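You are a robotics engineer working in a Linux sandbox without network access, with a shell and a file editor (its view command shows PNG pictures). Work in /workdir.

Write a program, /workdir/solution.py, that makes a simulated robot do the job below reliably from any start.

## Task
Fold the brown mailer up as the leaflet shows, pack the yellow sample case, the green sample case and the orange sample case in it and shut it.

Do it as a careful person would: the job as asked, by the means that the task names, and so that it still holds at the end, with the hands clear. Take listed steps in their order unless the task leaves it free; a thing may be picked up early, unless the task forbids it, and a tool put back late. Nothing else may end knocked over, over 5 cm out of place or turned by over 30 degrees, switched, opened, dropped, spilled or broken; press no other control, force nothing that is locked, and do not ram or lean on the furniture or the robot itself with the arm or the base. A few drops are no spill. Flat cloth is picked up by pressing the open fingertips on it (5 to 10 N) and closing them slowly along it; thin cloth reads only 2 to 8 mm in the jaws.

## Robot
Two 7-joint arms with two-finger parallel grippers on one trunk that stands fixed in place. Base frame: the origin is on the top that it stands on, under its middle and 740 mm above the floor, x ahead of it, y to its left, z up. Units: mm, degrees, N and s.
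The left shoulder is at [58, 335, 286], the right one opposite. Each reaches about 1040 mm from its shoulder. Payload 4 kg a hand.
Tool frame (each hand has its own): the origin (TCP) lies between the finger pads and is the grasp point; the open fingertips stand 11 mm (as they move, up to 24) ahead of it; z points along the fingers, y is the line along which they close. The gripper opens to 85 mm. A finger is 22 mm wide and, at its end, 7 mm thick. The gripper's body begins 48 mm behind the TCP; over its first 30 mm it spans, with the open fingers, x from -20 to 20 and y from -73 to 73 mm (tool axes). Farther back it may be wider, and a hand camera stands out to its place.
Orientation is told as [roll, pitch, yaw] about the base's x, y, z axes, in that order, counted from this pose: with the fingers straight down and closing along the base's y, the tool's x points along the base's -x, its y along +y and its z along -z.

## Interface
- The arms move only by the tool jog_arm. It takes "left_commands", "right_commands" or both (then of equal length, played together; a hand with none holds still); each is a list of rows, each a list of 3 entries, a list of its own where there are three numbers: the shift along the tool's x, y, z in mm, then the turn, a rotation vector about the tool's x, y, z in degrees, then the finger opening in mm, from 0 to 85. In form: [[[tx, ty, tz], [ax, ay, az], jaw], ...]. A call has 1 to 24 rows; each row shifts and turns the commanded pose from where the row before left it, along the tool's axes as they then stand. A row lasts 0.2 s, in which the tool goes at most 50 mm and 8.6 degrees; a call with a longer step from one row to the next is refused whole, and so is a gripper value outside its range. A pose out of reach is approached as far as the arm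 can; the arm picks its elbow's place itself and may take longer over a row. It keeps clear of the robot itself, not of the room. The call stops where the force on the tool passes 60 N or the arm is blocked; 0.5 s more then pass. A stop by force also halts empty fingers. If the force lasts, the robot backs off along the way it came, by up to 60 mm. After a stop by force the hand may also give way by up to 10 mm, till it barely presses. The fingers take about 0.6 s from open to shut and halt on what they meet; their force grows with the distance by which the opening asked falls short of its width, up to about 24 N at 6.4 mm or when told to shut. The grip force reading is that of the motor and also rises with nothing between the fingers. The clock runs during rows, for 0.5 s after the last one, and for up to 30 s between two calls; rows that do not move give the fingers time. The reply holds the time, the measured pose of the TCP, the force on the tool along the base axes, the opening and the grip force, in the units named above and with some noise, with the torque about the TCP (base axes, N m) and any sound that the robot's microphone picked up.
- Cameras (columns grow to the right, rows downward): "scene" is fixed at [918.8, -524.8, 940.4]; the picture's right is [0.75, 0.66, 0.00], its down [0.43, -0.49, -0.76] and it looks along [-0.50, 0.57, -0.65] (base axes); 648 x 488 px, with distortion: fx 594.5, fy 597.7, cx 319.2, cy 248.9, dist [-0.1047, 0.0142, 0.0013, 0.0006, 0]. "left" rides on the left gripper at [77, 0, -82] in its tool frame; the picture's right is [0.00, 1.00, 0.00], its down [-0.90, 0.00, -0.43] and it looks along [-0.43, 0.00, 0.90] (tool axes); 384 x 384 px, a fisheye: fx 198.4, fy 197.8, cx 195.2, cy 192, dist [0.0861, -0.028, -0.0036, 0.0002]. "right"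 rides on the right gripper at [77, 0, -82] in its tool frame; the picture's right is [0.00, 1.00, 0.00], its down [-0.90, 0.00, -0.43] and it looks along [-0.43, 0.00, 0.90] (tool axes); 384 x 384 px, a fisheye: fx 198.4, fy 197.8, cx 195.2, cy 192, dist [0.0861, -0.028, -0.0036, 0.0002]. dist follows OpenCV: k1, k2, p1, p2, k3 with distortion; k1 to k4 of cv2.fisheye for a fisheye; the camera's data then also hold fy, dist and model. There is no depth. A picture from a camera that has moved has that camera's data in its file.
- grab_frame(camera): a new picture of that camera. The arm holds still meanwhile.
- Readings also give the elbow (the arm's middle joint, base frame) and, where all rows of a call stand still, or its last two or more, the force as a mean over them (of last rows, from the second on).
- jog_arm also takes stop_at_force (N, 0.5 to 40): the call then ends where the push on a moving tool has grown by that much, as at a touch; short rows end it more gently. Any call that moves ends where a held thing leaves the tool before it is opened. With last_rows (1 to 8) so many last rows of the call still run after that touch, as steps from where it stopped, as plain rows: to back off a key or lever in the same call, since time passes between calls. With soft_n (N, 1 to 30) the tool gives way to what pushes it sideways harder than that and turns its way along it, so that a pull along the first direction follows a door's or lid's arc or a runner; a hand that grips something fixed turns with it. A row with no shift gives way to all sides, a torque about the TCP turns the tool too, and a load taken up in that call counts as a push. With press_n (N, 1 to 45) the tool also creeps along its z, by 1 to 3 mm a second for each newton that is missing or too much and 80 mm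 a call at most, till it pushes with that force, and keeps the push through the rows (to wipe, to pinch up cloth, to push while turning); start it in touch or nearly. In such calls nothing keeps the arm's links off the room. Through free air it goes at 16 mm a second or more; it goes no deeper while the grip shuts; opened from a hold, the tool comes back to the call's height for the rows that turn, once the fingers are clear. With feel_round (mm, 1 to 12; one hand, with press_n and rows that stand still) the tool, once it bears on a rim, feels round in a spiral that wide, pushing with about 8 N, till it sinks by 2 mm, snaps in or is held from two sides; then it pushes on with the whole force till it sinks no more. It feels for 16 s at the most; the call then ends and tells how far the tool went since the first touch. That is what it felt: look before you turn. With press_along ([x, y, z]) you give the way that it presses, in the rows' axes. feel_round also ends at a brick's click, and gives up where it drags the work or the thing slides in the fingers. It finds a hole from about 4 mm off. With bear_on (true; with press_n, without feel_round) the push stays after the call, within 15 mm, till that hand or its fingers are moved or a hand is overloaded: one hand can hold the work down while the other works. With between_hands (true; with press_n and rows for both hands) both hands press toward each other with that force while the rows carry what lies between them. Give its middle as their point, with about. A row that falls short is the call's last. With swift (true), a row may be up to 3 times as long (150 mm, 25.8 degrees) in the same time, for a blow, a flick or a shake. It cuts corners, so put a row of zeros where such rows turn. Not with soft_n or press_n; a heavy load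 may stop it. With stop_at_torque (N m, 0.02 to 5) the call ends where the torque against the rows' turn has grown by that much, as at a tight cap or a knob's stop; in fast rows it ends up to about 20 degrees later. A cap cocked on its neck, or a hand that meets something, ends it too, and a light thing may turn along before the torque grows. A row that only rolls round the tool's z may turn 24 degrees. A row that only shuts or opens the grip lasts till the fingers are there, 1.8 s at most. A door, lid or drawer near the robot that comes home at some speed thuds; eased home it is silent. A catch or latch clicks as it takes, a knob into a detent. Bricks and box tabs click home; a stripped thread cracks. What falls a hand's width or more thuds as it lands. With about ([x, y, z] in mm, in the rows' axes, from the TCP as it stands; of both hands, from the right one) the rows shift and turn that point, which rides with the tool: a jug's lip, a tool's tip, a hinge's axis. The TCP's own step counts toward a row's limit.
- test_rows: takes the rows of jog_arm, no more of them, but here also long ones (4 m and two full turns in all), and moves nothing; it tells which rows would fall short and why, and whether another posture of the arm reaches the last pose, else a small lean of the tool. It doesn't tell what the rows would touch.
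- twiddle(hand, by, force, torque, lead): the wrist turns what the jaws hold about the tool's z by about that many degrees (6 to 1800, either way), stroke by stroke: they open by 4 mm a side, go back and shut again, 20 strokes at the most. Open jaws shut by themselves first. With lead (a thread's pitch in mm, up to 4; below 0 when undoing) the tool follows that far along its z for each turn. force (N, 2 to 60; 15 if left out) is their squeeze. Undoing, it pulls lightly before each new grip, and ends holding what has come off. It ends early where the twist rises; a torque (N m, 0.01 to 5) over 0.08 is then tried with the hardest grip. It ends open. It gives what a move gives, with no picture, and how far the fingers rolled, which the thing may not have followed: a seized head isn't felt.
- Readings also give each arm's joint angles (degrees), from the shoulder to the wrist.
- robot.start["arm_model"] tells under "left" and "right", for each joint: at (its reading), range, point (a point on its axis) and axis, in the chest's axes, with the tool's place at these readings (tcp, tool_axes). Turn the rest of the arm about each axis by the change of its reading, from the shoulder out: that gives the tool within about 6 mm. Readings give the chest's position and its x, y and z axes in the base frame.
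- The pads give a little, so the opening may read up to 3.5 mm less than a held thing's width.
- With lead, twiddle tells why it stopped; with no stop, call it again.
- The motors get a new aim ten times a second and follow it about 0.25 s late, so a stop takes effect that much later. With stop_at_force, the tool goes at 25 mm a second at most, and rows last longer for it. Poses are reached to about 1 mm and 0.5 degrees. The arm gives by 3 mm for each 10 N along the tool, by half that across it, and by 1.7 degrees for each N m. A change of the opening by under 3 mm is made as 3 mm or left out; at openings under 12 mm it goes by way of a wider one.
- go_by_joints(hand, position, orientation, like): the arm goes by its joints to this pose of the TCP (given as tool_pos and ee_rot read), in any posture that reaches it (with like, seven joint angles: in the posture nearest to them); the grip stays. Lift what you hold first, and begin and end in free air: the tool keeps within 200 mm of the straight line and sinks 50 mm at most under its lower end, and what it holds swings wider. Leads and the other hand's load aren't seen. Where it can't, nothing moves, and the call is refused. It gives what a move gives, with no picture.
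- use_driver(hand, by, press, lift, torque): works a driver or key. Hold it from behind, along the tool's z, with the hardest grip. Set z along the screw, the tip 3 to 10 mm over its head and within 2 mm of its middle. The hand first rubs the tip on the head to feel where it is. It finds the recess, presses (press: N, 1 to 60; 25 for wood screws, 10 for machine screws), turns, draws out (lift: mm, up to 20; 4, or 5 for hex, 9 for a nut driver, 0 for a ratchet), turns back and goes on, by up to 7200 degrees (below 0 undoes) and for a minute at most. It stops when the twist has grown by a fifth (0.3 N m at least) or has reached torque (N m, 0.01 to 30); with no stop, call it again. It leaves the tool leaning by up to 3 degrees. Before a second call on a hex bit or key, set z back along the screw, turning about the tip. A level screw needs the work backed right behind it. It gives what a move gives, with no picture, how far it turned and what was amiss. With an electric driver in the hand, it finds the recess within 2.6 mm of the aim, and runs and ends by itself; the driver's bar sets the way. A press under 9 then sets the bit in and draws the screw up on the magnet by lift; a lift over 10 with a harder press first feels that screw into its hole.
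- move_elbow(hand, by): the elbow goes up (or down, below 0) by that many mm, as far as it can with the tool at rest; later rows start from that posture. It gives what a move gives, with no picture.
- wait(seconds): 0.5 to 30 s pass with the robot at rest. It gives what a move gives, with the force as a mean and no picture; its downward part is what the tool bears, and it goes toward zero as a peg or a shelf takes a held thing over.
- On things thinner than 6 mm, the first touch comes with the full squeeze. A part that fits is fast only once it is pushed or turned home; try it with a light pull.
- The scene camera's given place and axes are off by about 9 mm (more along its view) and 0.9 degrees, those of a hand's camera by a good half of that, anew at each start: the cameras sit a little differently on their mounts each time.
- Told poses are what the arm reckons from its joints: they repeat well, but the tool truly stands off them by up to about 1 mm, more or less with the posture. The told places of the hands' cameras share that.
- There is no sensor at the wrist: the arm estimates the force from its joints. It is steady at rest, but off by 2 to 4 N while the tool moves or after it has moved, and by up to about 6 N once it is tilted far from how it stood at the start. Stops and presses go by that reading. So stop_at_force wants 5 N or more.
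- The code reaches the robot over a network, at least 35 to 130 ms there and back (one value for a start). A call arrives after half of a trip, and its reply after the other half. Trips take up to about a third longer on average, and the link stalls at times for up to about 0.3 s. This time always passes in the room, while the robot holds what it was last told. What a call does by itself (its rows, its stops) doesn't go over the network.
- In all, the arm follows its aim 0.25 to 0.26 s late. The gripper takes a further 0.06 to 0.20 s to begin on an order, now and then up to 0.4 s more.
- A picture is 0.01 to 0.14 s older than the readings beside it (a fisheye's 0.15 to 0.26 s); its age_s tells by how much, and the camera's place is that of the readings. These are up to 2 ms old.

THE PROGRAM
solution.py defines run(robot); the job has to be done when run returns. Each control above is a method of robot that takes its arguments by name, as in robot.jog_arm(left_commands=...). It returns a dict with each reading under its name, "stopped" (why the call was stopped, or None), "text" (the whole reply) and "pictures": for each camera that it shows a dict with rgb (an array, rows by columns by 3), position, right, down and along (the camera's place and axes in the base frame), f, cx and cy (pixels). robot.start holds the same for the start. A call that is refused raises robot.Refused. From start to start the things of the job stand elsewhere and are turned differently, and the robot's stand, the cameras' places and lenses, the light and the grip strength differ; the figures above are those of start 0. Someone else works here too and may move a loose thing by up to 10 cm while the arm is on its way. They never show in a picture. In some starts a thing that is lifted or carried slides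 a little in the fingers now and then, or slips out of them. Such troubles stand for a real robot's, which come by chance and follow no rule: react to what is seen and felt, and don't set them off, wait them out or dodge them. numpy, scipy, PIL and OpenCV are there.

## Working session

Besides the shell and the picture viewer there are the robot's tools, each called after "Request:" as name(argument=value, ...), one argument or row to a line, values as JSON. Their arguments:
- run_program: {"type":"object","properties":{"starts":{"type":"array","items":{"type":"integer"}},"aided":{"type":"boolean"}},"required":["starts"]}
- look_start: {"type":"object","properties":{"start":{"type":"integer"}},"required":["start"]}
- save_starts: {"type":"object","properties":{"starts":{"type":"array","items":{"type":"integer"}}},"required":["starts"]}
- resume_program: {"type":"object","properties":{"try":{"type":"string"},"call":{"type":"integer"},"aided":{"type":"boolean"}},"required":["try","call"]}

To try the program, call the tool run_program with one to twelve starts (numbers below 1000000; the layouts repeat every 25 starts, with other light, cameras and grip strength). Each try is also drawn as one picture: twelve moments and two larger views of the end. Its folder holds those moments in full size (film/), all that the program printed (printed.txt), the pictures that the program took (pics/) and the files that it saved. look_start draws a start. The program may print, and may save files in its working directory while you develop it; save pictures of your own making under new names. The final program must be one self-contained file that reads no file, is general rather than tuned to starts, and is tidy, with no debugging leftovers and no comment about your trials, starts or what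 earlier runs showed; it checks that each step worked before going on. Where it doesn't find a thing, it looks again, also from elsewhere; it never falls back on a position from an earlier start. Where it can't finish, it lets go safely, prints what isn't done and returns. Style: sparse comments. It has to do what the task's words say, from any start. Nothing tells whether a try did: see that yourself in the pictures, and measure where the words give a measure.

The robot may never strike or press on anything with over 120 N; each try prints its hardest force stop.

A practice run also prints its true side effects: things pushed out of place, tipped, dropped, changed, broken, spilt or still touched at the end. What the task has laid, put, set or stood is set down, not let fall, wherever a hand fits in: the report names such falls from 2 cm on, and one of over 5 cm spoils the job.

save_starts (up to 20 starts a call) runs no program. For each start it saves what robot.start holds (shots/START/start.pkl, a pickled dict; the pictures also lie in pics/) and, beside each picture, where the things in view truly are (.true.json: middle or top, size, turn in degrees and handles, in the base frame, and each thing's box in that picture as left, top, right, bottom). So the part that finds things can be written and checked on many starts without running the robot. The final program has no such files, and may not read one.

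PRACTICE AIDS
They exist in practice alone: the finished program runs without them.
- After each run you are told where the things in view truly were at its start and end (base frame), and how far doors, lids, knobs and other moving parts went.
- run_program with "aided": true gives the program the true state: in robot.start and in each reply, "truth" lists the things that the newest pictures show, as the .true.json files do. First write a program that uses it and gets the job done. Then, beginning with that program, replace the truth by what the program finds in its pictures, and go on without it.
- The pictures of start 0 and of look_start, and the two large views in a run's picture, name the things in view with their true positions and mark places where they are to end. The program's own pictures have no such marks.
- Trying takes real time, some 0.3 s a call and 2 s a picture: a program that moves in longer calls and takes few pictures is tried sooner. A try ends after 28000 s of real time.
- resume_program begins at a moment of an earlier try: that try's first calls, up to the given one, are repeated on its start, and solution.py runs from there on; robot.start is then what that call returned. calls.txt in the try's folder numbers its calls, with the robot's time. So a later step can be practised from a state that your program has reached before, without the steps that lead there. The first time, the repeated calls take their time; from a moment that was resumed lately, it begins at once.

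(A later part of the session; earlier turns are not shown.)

View /workdir/view/s0.png

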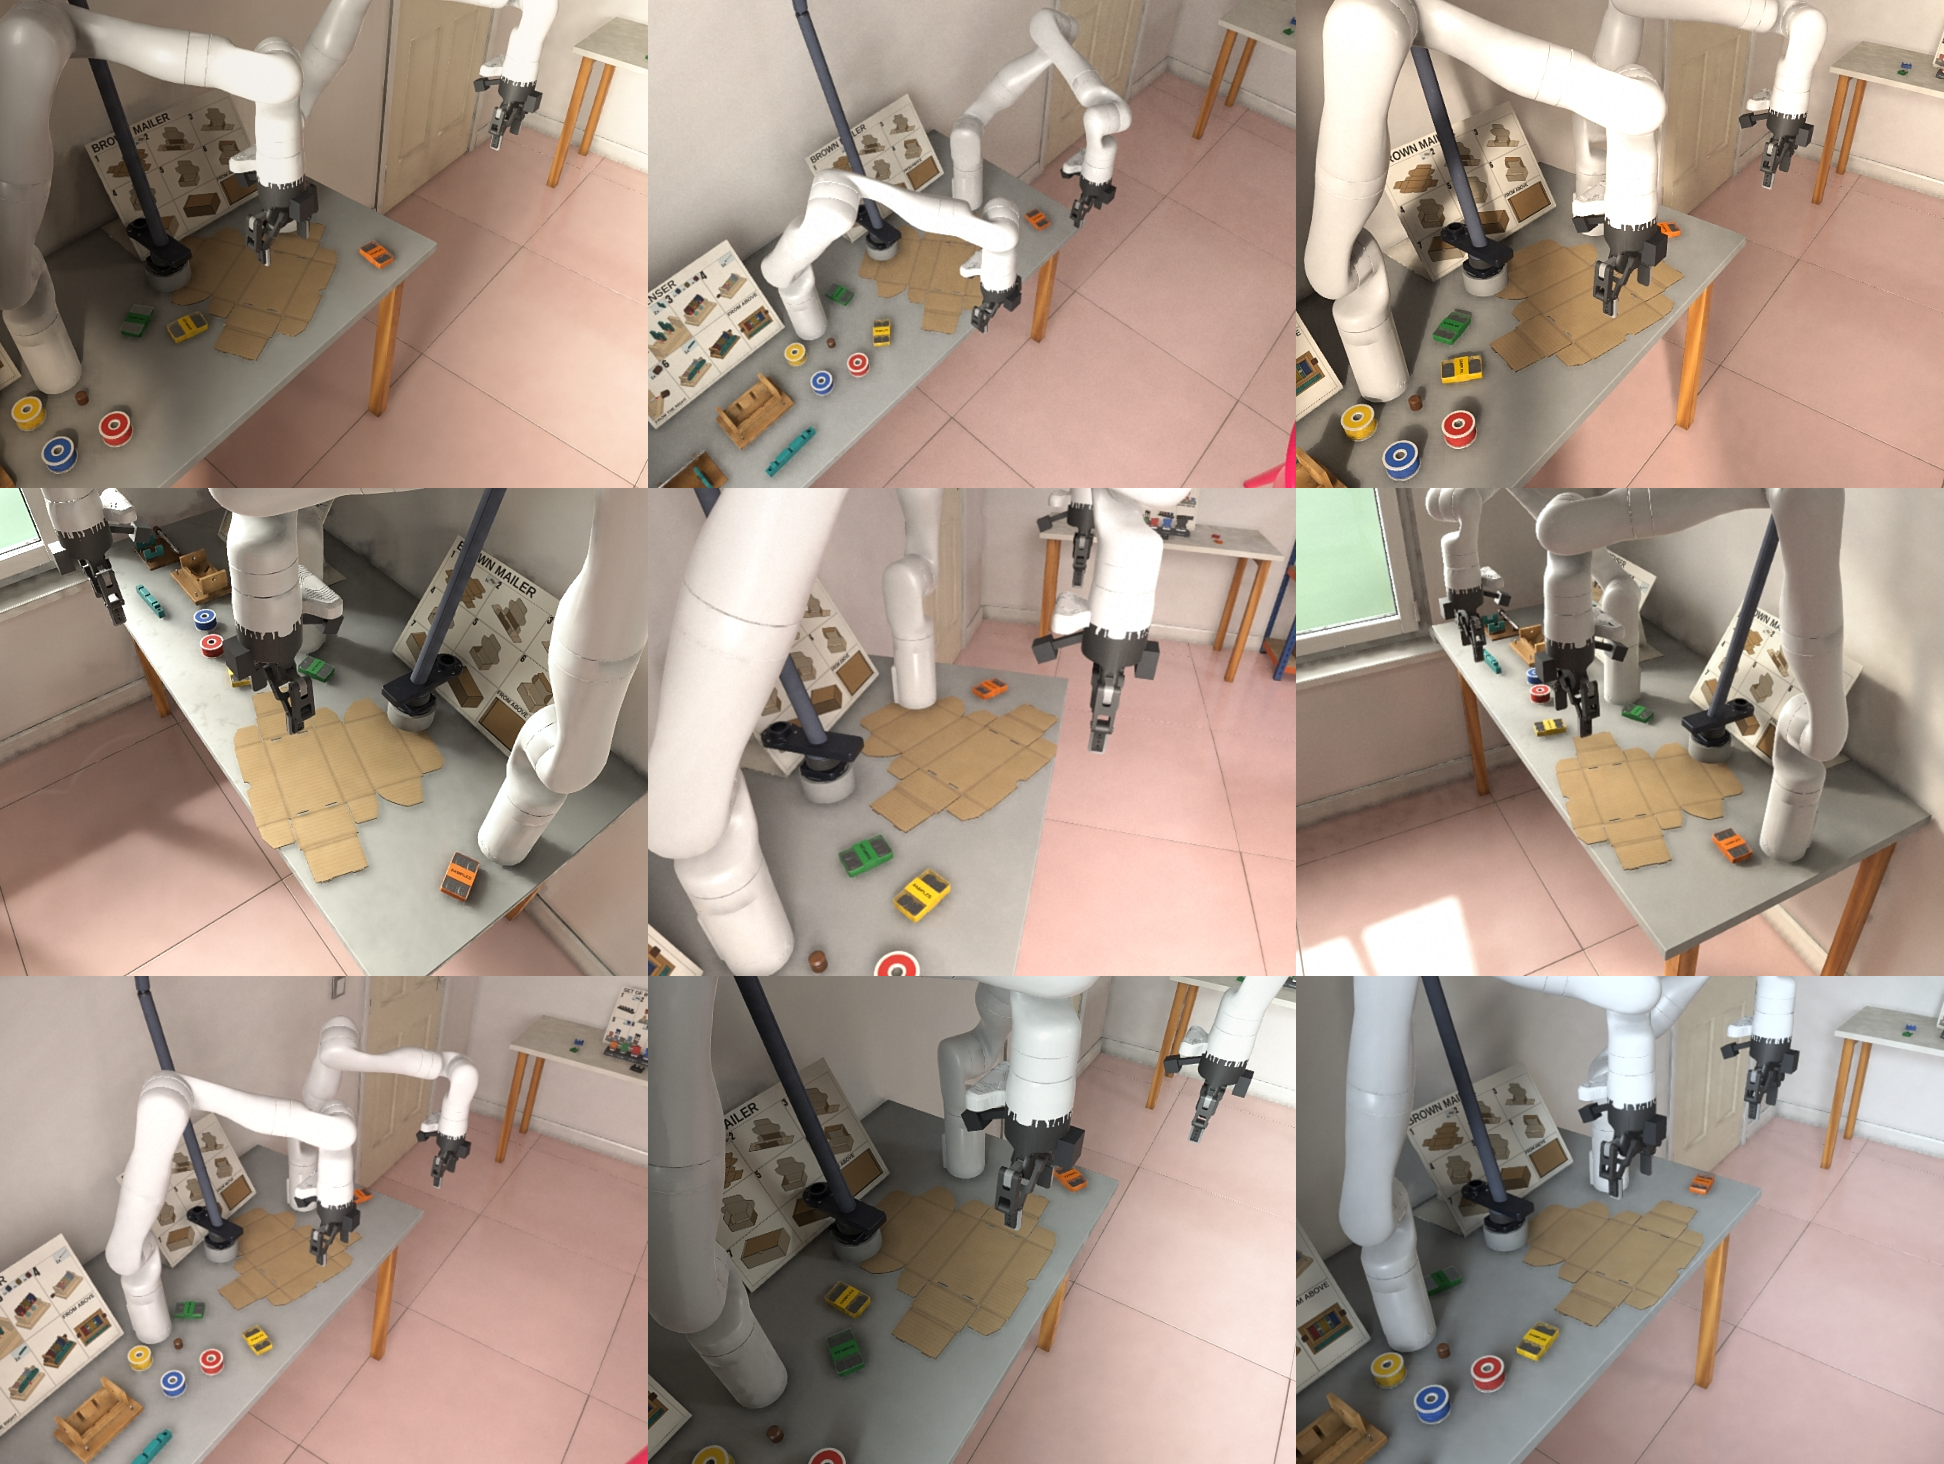

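View /workdir/view/s1.png

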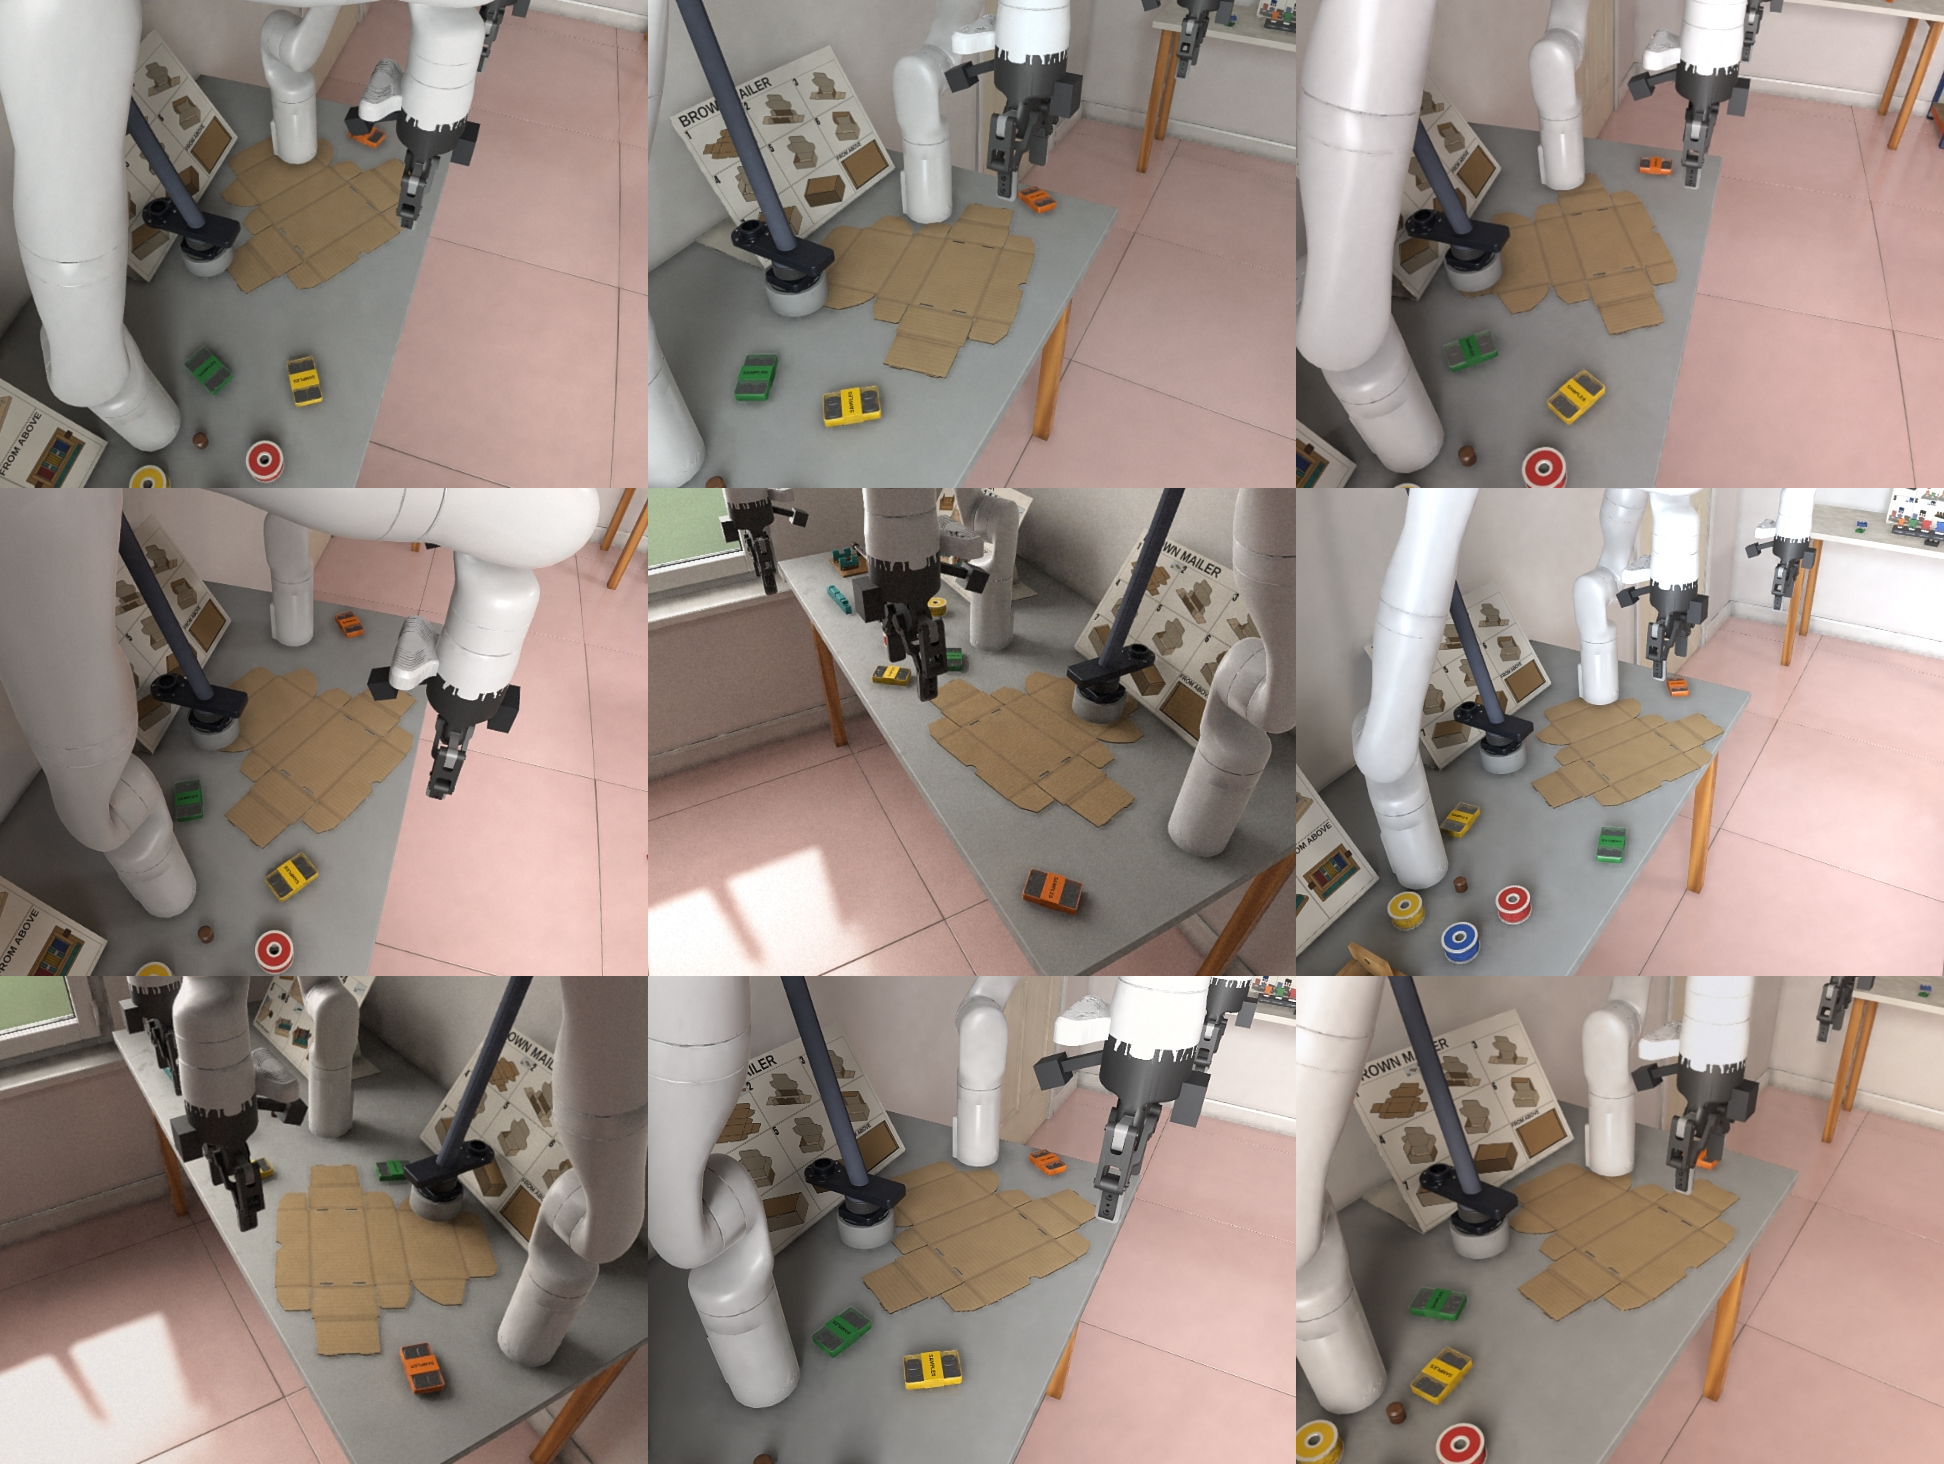

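View /workdir/view/s2.png

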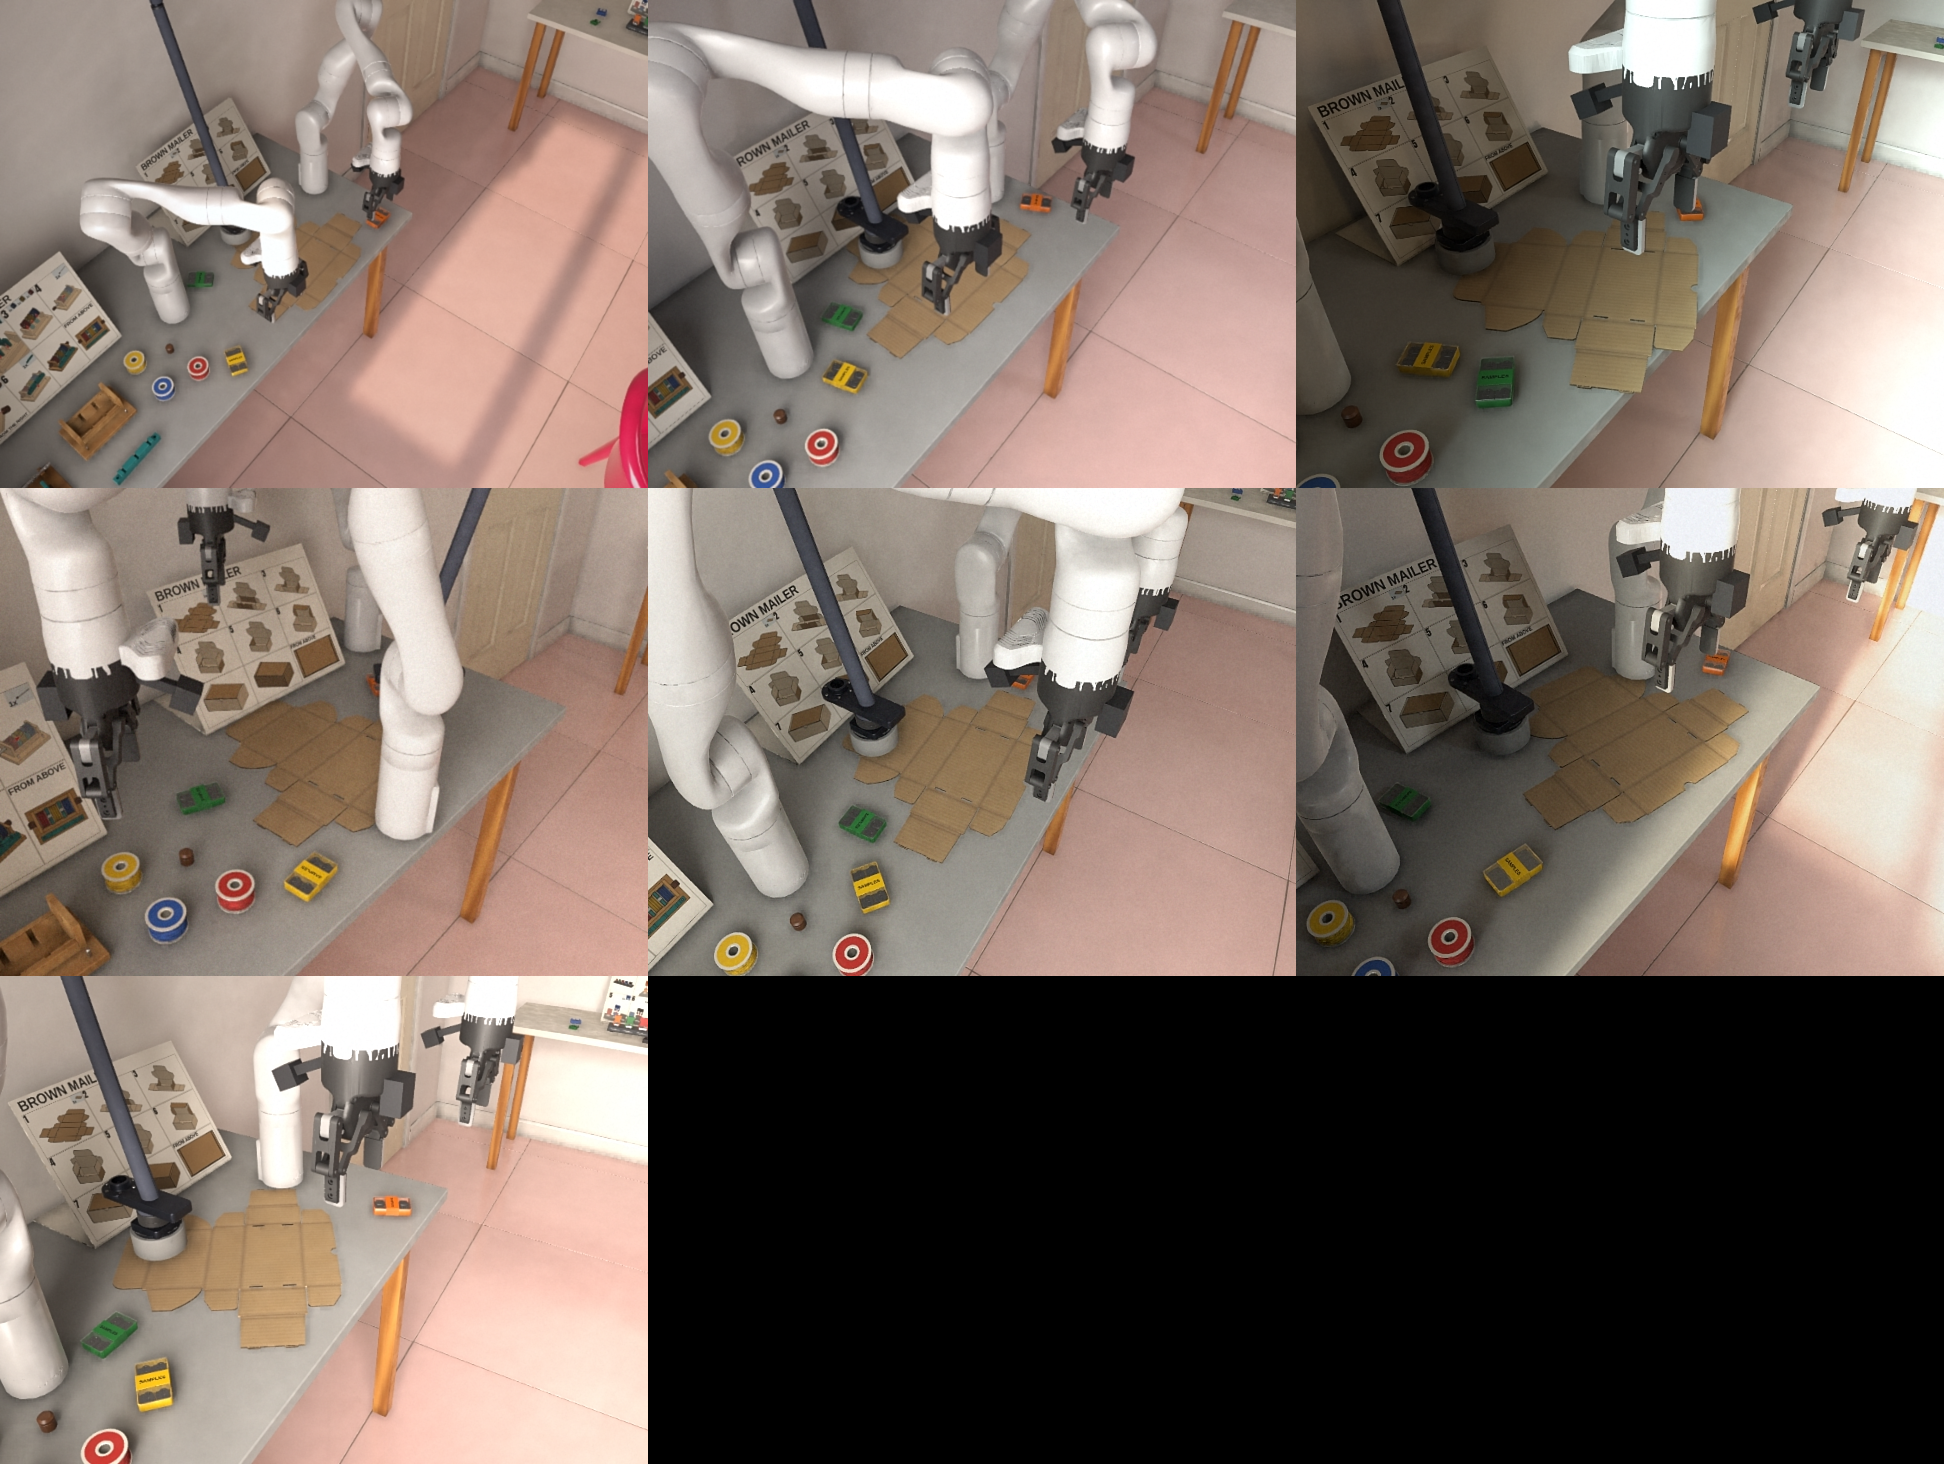

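```bash
cd /workdir; cat > tools/lib0.py <<'E'
import numpy as np, json, math
from scipy.spatial.transform import Rotation as Rot
R0=np.diag([-1.,1,-1])
def rmat(e): return Rot.from_euler('xyz',e,degrees=True).as_matrix()@R0
def eul(R): return Rot.from_matrix(R@R0).as_euler('xyz',degrees=True)
def unit(v):
    v=np.array(v,float); return v/np.linalg.norm(v)
def frame(z,x):
    z=unit(z); x=np.array(x,float); x=unit(x-z*(x@z)); return np.column_stack([x,np.cross(z,x),z])
class B:
    def __init__(s,robot):
        s.r=robot; s.last=robot.start; s.jaw={h:min(85,robot.start[h+'_finger_gap']) for h in('left','right')}
    def pose(s,h): return np.array(s.last[h+'_tool_pos']),rmat(s.last[h+'_ee_rot'])
    def rows(s,p,R,q,Q,jaw,step=45,ang=8):
        rv=Rot.from_matrix(R.T@Q).as_rotvec(degrees=True)
        n=max(1,int(math.ceil(max(np.linalg.norm(q-p)/step,np.linalg.norm(rv)/ang))))
        out=[];C=R
        for i in range(n):
            out.append([(C.T@(q-p)/n).tolist(),(rv/n).tolist(),jaw]); C=C@Rot.from_rotvec(rv/n,degrees=True).as_matrix()
        return out
    def go(s,h,q,Q=None,jaw=None,step=45,**kw):
        p,R=s.pose(h); Q=R if Q is None else Q
        if jaw is not None: s.jaw[h]=jaw
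        rows=s.rows(p,R,np.array(q,float),Q,s.jaw[h],step)
        while rows:
            s.last=s.r.jog_arm(**{h+'_commands':rows[:24]},**kw); rows=rows[24:]
            if s.last['stopped']: break
        print(h,np.round(q,1),'->',s.last[h+'_tool_pos'],s.last[h+'_ee_rot'],s.last[h+'_contact_force'],s.last[h+'_finger_gap'],s.last['stopped'],s.last['time'])
        return s.last
    def look(s,h,at,frm,up):
        a=unit(np.array(at,float)-frm); u=np.array(up,float); u=unit(u-a*(u@a))
        z=0.9028*a-0.43*u; x=-0.43*a+0.9028*u
        z=0.9028*a+0.43*u; x=0.9028*u-0.43*a
        Q=frame(z,x); return np.array(frm)-Q@[77,0,-82],Q
E
cat tools/lib0.py > solution.py; cat >> solution.py <<'E'
def run(robot):
    b=B(robot)
    n=np.array([-0.72,0.69,0]); c=np.array([329,-143,132.]); side=np.array([-0.69,-0.72,0])
    nn=unit(n*0.87+np.array([0,0,0.5]))
    for d,sx,up in [(300,0,0),(200,-110,40),(200,0,40),(200,110,40),(200,0,-30)]:
        upv=unit(-n*0.5+np.array([0,0,0.87]))
        at=c+n*20+side*sx+upv*up
        p,Q=b.look('right',at,at+nn*d,-upv)
        print(robot.test_rows(right_commands=b.rows(*b.pose('right'),p,Q,85,4000,400))['text'])
        b.go('right',p,Q)
        r=robot.grab_frame(camera='right')
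        print(r.keys(), r['text'][:300])
E
sed -n 1,5p solution.py
```

```text
import numpy as np, json, math
from scipy.spatial.transform import Rotation as Rot
R0=np.diag([-1.,1,-1])
def rmat(e): return Rot.from_euler('xyz',e,degrees=True).as_matrix()@R0
def eul(R): return Rot.from_matrix(R@R0).as_euler('xyz',degrees=True)
```

Request:
look_start(
  start=21,
)

```text
time: 0.0
left_tool_pos: [422.2, 576.1, 302.0]
left_ee_rot: [0.0, 0.0, 0.0]
left_contact_force: [0.0, 0.0, 0.0]
left_torque: [0.0, 0.0, 0.0]
left_finger_gap: 85.3
left_grip_force: 0.0
left_joint angles: [-16.8, 18.8, 24.7, 85.9, -8.0, 77.0, -137.8]
left_elbow: [190.8, 376.0, 682.9]
right_tool_pos: [370.3, 68.5, 308.9]
right_ee_rot: [0.1, -0.1, -0.1]
right_contact_force: [0.0, 0.0, 0.0]
right_torque: [0.0, 0.0, 0.0]
right_finger_gap: 85.3
right_grip_force: 0.1
right_joint angles: [53.2, 27.2, 2.1, 70.3, -1.0, 82.4, 128.8]
right_elbow: [180.0, -179.0, 660.0]
chest position: [0.0, 0.2, 285.9]
chest axes: [[1.0, -0.0002, 0.0], [0.0002, 1.0, 0.0], [0.0, 0.0, 1.0]]
pictures: runs/003_start21/pics/000_scene.png, runs/003_start21/pics/000_right.png, runs/003_start21/pics/000_left.png
```

View /workdir/runs/003_start21/pics/000_scene.png

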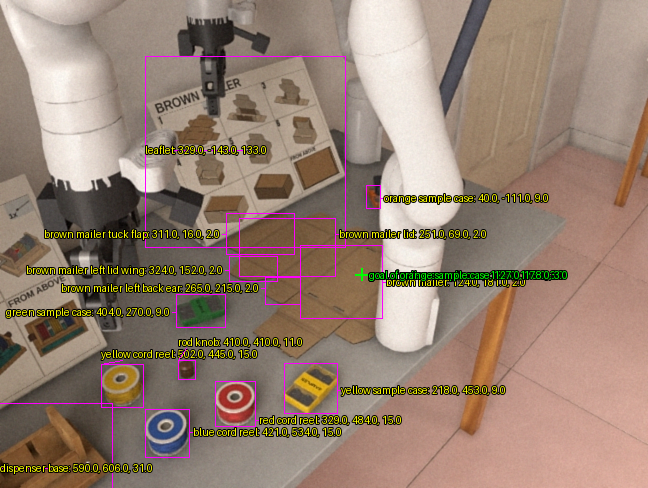

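View /workdir/shots/21/pics/000_right.png

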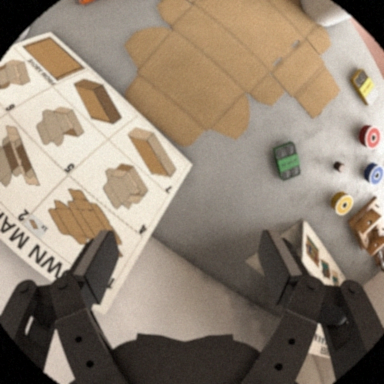

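Request:
run_program(
  starts=[21],
  aided=true,
)

```text
start 21: the program ran to its end; ended at 8 s after 15 calls; force stops 0; side effects: none; picture: runs/004_start21/film.png
truly, at the start (base frame, mm): brown mailer middle [124.0, 181.0, 2.0], turned -131.0 degrees; yellow sample case middle [218.0, 453.0, 9.0], turned -129.0 degrees; brown mailer inside top [127.0, 178.0, 3.0], turned -131.0 degrees; green sample case middle [404.0, 270.0, 9.0], turned -157.0 degrees; orange sample case middle [40.0, -111.0, 9.0], turned -82.0 degrees; blue cord reel middle [421.0, 534.0, 15.0], turned -135.0 degrees; leaflet middle [329.0, -143.0, 133.0], turned -136.0 degrees; red cord reel middle [329.0, 484.0, 15.0], turned -135.0 degrees; brown mailer tuck flap middle [311.0, 16.0, 2.0], turned to -0.0 degrees (shut 90.0, open 0.0); brown mailer left lid wing middle [324.0, 152.0, 2.0], turned to 0.0 degrees (shut 90.0, open 0.0); cord comb middle [481.0, 714.0, 15.0], turned -132.0 degrees; yellow cord reel middle [502.0, 445.0, 15.0], turned -135.0 degrees; brown mailer lid middle [251.0, 69.0, 2.0], turned to 0.0 degrees (shut 90.0, open 0.0); dispenser base middle [590.0, 606.0, 31.0], turned -135.0 degrees; rod knob middle [410.0, 410.0, 11.0], turned 45.0 degrees; brown mailer left back ear middle [265.0, 215.0, 2.0], turned to 0.0 degrees (shut 90.0, open 0.0)
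truly, at the end (base frame, mm): brown mailer middle [124.0, 181.0, 2.0], turned -131.0 degrees; yellow sample case middle [218.0, 453.0, 9.0], turned -129.0 degrees; brown mailer inside top [127.0, 178.0, 3.0], turned -131.0 degrees; green sample case middle [404.0, 270.0, 9.0], turned -157.0 degrees; orange sample case middle [40.0, -111.0, 9.0], turned -82.0 degrees; leaflet middle [329.0, -143.0, 133.0], turned -136.0 degrees; brown mailer right lid wing middle [179.0, -14.0, 2.0], turned to 0.0 degrees (shut 90.0, open 0.0); brown mailer tuck flap middle [311.0, 16.0, 2.0], turned to -0.0 degrees (shut 90.0, open 0.0); brown mailer lid middle [251.0, 69.0, 2.0], turned to 0.0 degrees (shut 90.0, open 0.0); brown mailer right back ear middle [109.0, 36.0, 2.0], turned to 0.0 degrees (shut 90.0, open 0.0); brown mailer back wall middle [188.0, 124.0, 2.0], turned to 0.0 degrees (shut 90.0, open 0.0); blue cord reel middle [421.0, 534.0, 15.0], turned -135.0 degrees; brown mailer left lid wing middle [324.0, 152.0, 2.0], turned to 0.0 degrees (shut 90.0, open 0.0); red cord reel middle [329.0, 484.0, 15.0], turned -135.0 degrees; cord comb middle [481.0, 714.0, 15.0], turned -132.0 degrees; yellow cord reel middle [502.0, 445.0, 15.0], turned -135.0 degrees
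truly, parts that move: brown mailer tuck flap turns from 90 (shut) to 0 (open) degrees: -0 at the start, -0 to -0 on the way, -0 at the end; brown mailer left lid wing turns from 90 (shut) to 0 (open) degrees: 0 at the start, 0 to 0 on the way, 0 at the end; brown mailer lid turns from 90 (shut) to 0 (open) degrees: 0 at the start, 0 to 0 on the way, 0 at the end; brown mailer left back ear turns from 90 (shut) to 0 (open) degrees: 0 at the start, 0 to 0 on the way, 0 at the end; brown mailer right lid wing turns from 90 (shut) to 0 (open) degrees: 0 at the start, 0 to 0 on the way, 0 at the end; brown mailer right back ear turns from 90 (shut) to 0 (open) degrees: 0 at the start, 0 to 0 on the way, 0 at the end; brown mailer back wall turns from 90 (shut) to 0 (open) degrees: 0 at the start, 0 to 0 on the way, 0 at the end; brown mailer right outer wall turns from 90 (shut) to 0 (open) degrees: -0 at the start, -0 to -0 on the way, -0 at the end
every row is in reach
right [206.3 -25.4 258. ] -> [205.9, -25.8, 258.0] [0.3, -34.7, -43.9] [0.4, -0.4, -0.3] 85.3 None 2.4
dict_keys(['stopped', 'text', 'taken', 'truth', 'pictures']) taken
every row is in reach
right [359.1 -19.9 242.8] -> [359.6, -20.2, 241.8] [-0.5, -34.6, -43.6] [-1.4, -1.8, 0.6] 85.3 None 4.1
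dict_keys(['stopped', 'text', 'taken', 'truth', 'pictures']) taken
every row is in reach
right [283.2 -99.1 242.8] -> [283.4, -99.1, 242.6] [0.4, -34.2, -43.8] [1.0, -1.4, -0.2] 85.3 None 5.5
dict_keys(['stopped', 'text', 'taken', 'truth', 'pictures']) taken
every row is in reach
right [ 207.3 -178.3  242.8] -> [207.0, -178.4, 242.8] [0.3, -34.8, -43.7] [1.2, -0.2, -0.4] 85.3 None 6.9
dict_keys(['stopped', 'text', 'taken', 'truth', 'pictures']) taken
every row is in reach
right [258.1 -75.  182. ] -> [259.4, -75.1, 181.5] [-0.9, -34.9, -43.6] [-1.1, -2.8, -0.4] 85.3 None 8.3
dict_keys(['stopped', 'text', 'taken', 'truth', 'pictures']) taken
```

```bash
cd /workdir; ls -R runs/004_start21; cat runs/004_start21/calls.txt | cut -c1-300; python3 -c "
from PIL import Image
import glob
f=sorted(glob.glob('runs/004_start21/pics/*right.png'))[-5:]
print(f)
S=Image.new('RGB',(1536,1536))
for k,n in enumerate([f[0],f[1],f[3],f[4]]):
    S.paste(Image.open(n).rotate(180).resize((768,768),Image.LANCZOS),((k%2)*768,(k//2)*768))
S.save('view/leaf.png')
"
```

```text
runs/004_start21:
calls.txt
film
film.png
pics
printed.txt
solution.py

runs/004_start21/film:
00_0s.png
01_0s.png
02_0s.png
03_6s.png
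04_6s.png
05_6s.png
06_6s.png
07_6s.png
08_6s.png
09_8s.png
10_8s.png
11_8s.png

runs/004_start21/pics:
000_left.json
000_left.png
000_right.json
000_right.png
000_scene.json
000_scene.png
003_right.json
003_right.png
006_right.json
006_right.png
010_right.json
010_right.png
013_right.json
013_right.png
016_right.json
016_right.png
1 0.4 s test_rows
2 2.4 s jog_arm
3 2.5 s grab_frame
4 2.6 s test_rows
5 4.1 s jog_arm
6 4.2 s grab_frame
7 4.3 s test_rows
8 5.5 s jog_arm
9 5.6 s grab_frame
10 5.7 s test_rows
11 6.9 s jog_arm
12 7.0 s grab_frame
13 7.1 s test_rows
14 8.3 s jog_arm
15 8.4 s grab_frame
['runs/004_start21/pics/003_right.png', 'runs/004_start21/pics/006_right.png', 'runs/004_start21/pics/010_right.png', 'runs/004_start21/pics/013_right.png', 'runs/004_start21/pics/016_right.png']
```

View /workdir/view/leaf.png

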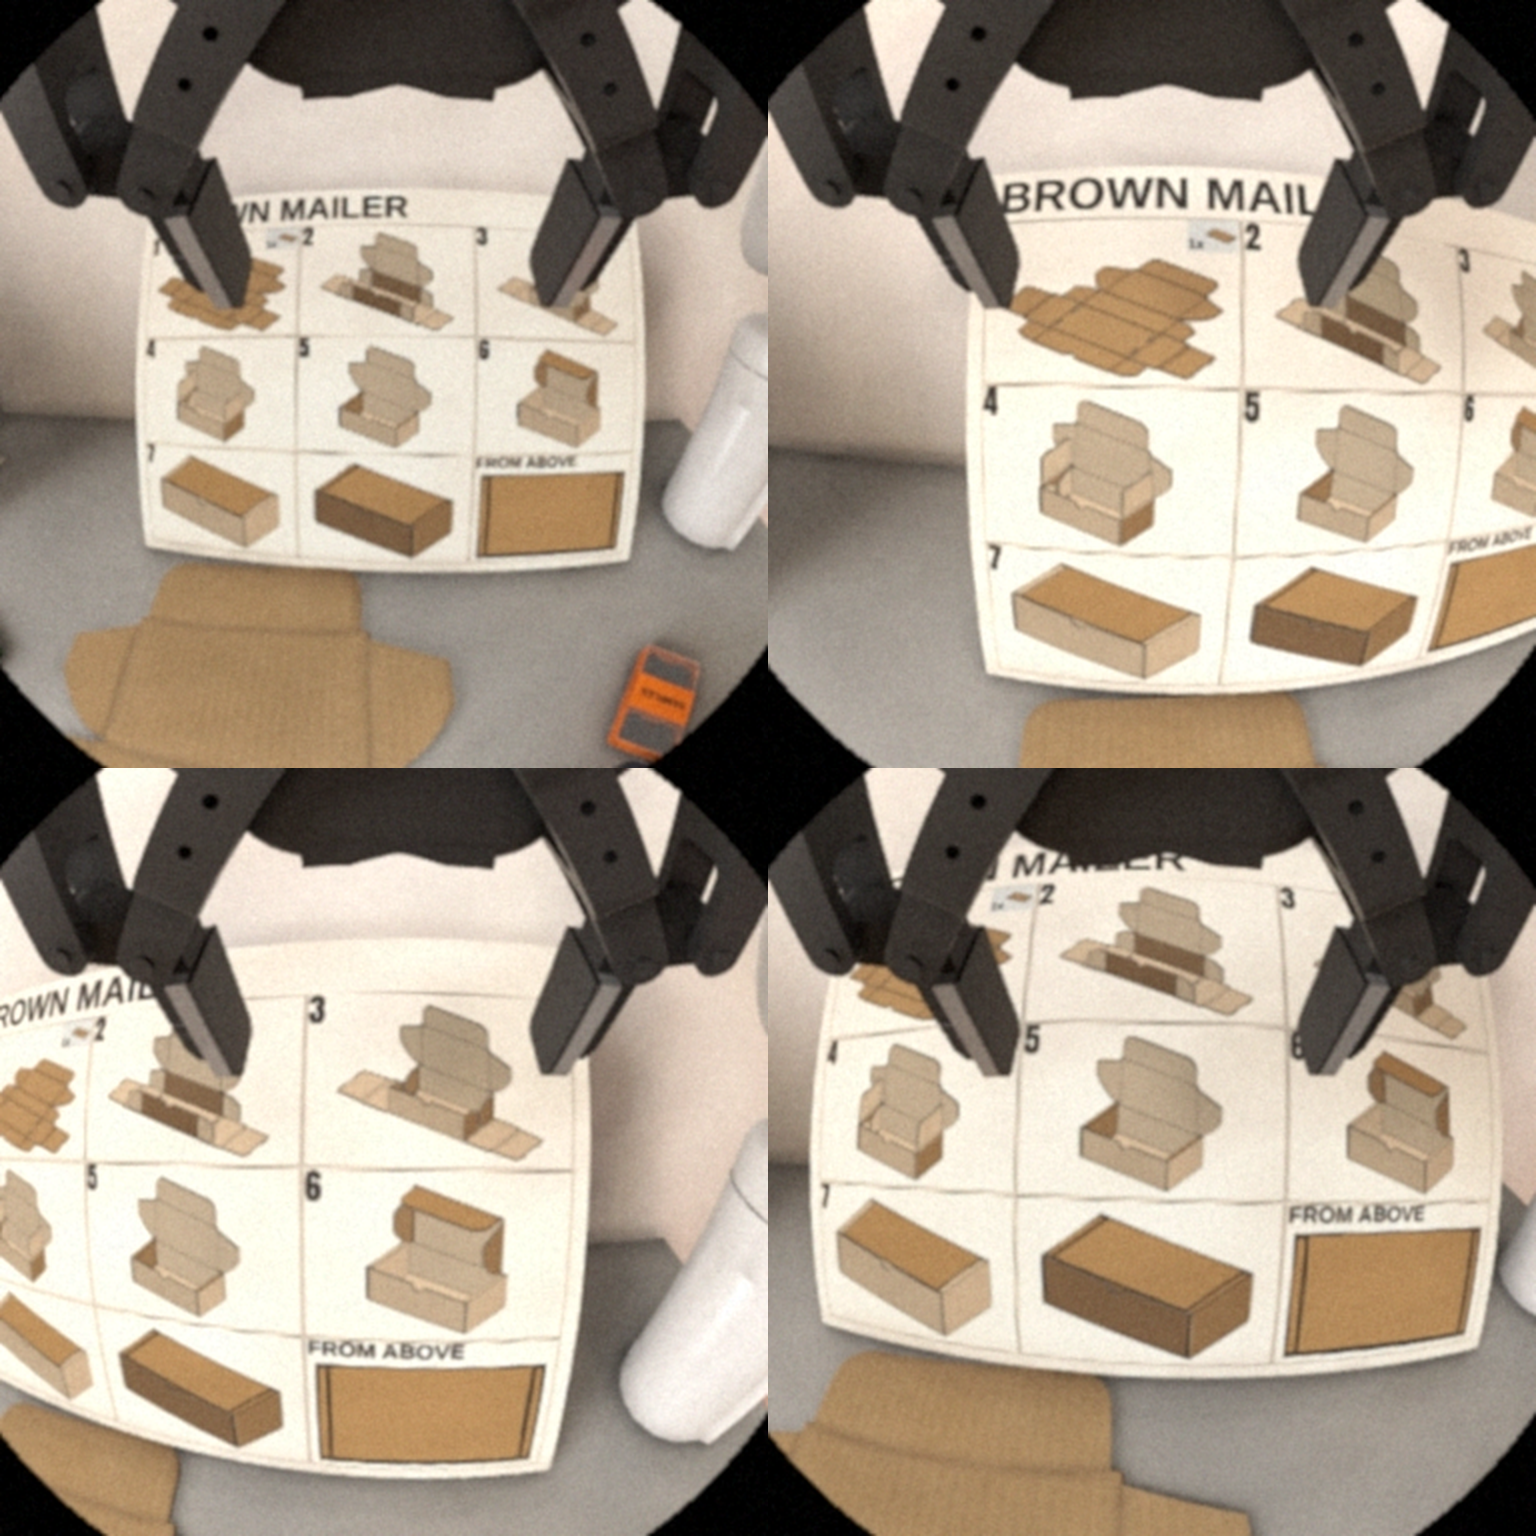

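View /workdir/runs/004_start21/film.png

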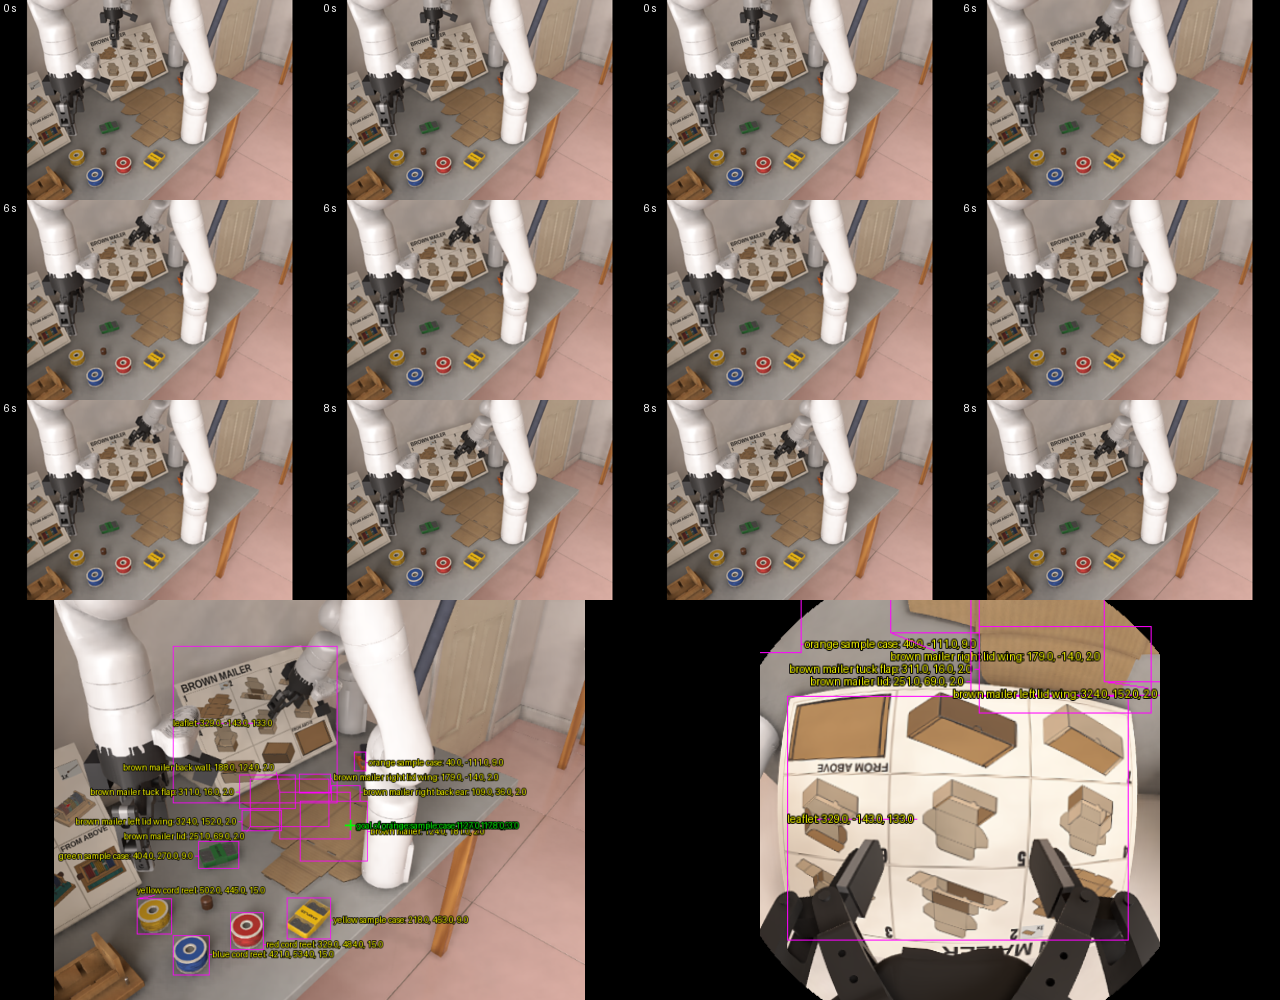

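```bash
cd /workdir; pip list 2>/dev/null; which gcc g++ cc; cat tools/lib0.py > solution.py; cat >> solution.py <<'E'
def run(robot):
    b=B(robot)
    print([t['name'] for t in robot.start['truth']] if isinstance(robot.start['truth'],list) else robot.start['truth'].keys())
    # views of the blank
    r=b.go('left',[400,500,300])
    print(r.keys()); print(r['text'])
    for p,yaw in [([330,100,260],0),([300,100,130],0),([180,100,130],0),([300,-40,130],0),([300,240,130],0)]:
        b.go('right',p,rmat([0,0,yaw]))
        r=robot.grab_frame(camera='right')
    print(r['truth'])
    b.go('right',[330,-100,100],rmat([0,0,0]),jaw=0)
    r=robot.grab_frame(camera='right')
    b.go('right',[330,-100,35])
    b.go('right',[330,-100,15],stop_at_force=5,step=2)
    for i in range(3):
        r=robot.jog_arm(right_commands=[[[0,0,0],[0,0,0],0]]*3); print(r['right_tool_pos'],r['right_contact_force'],r['time'])
    for i in range(6):
        r=robot.jog_arm(right_commands=[[[0,0,1],[0,0,0],0]]+[[[0,0,0],[0,0,0],0]]*3); print(r['right_tool_pos'],r['right_contact_force'],r['time'])
    for i in range(3):
        r=robot.jog_arm(right_commands=[[[0,0,0],[0,0,0],0]]*3); print(r['right_tool_pos'],r['right_contact_force'],r['time'])
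    for i in range(8):
        r=robot.jog_arm(right_commands=[[[0,0,-1],[0,0,0],0]]+[[[0,0,0],[0,0,0],0]]*3); print(r['right_tool_pos'],r['right_contact_force'],r['time'])
    print(r['text'])
    robot.grab_frame(camera='scene')
E
```

```text
which: no gcc in (/usr/local/sbin:/usr/local/bin:/usr/sbin:/usr/bin:/sbin:/bin)
which: no g++ in (/usr/local/sbin:/usr/local/bin:/usr/sbin:/usr/bin:/sbin:/bin)
which: no cc in (/usr/local/sbin:/usr/local/bin:/usr/sbin:/usr/bin:/sbin:/bin)
```

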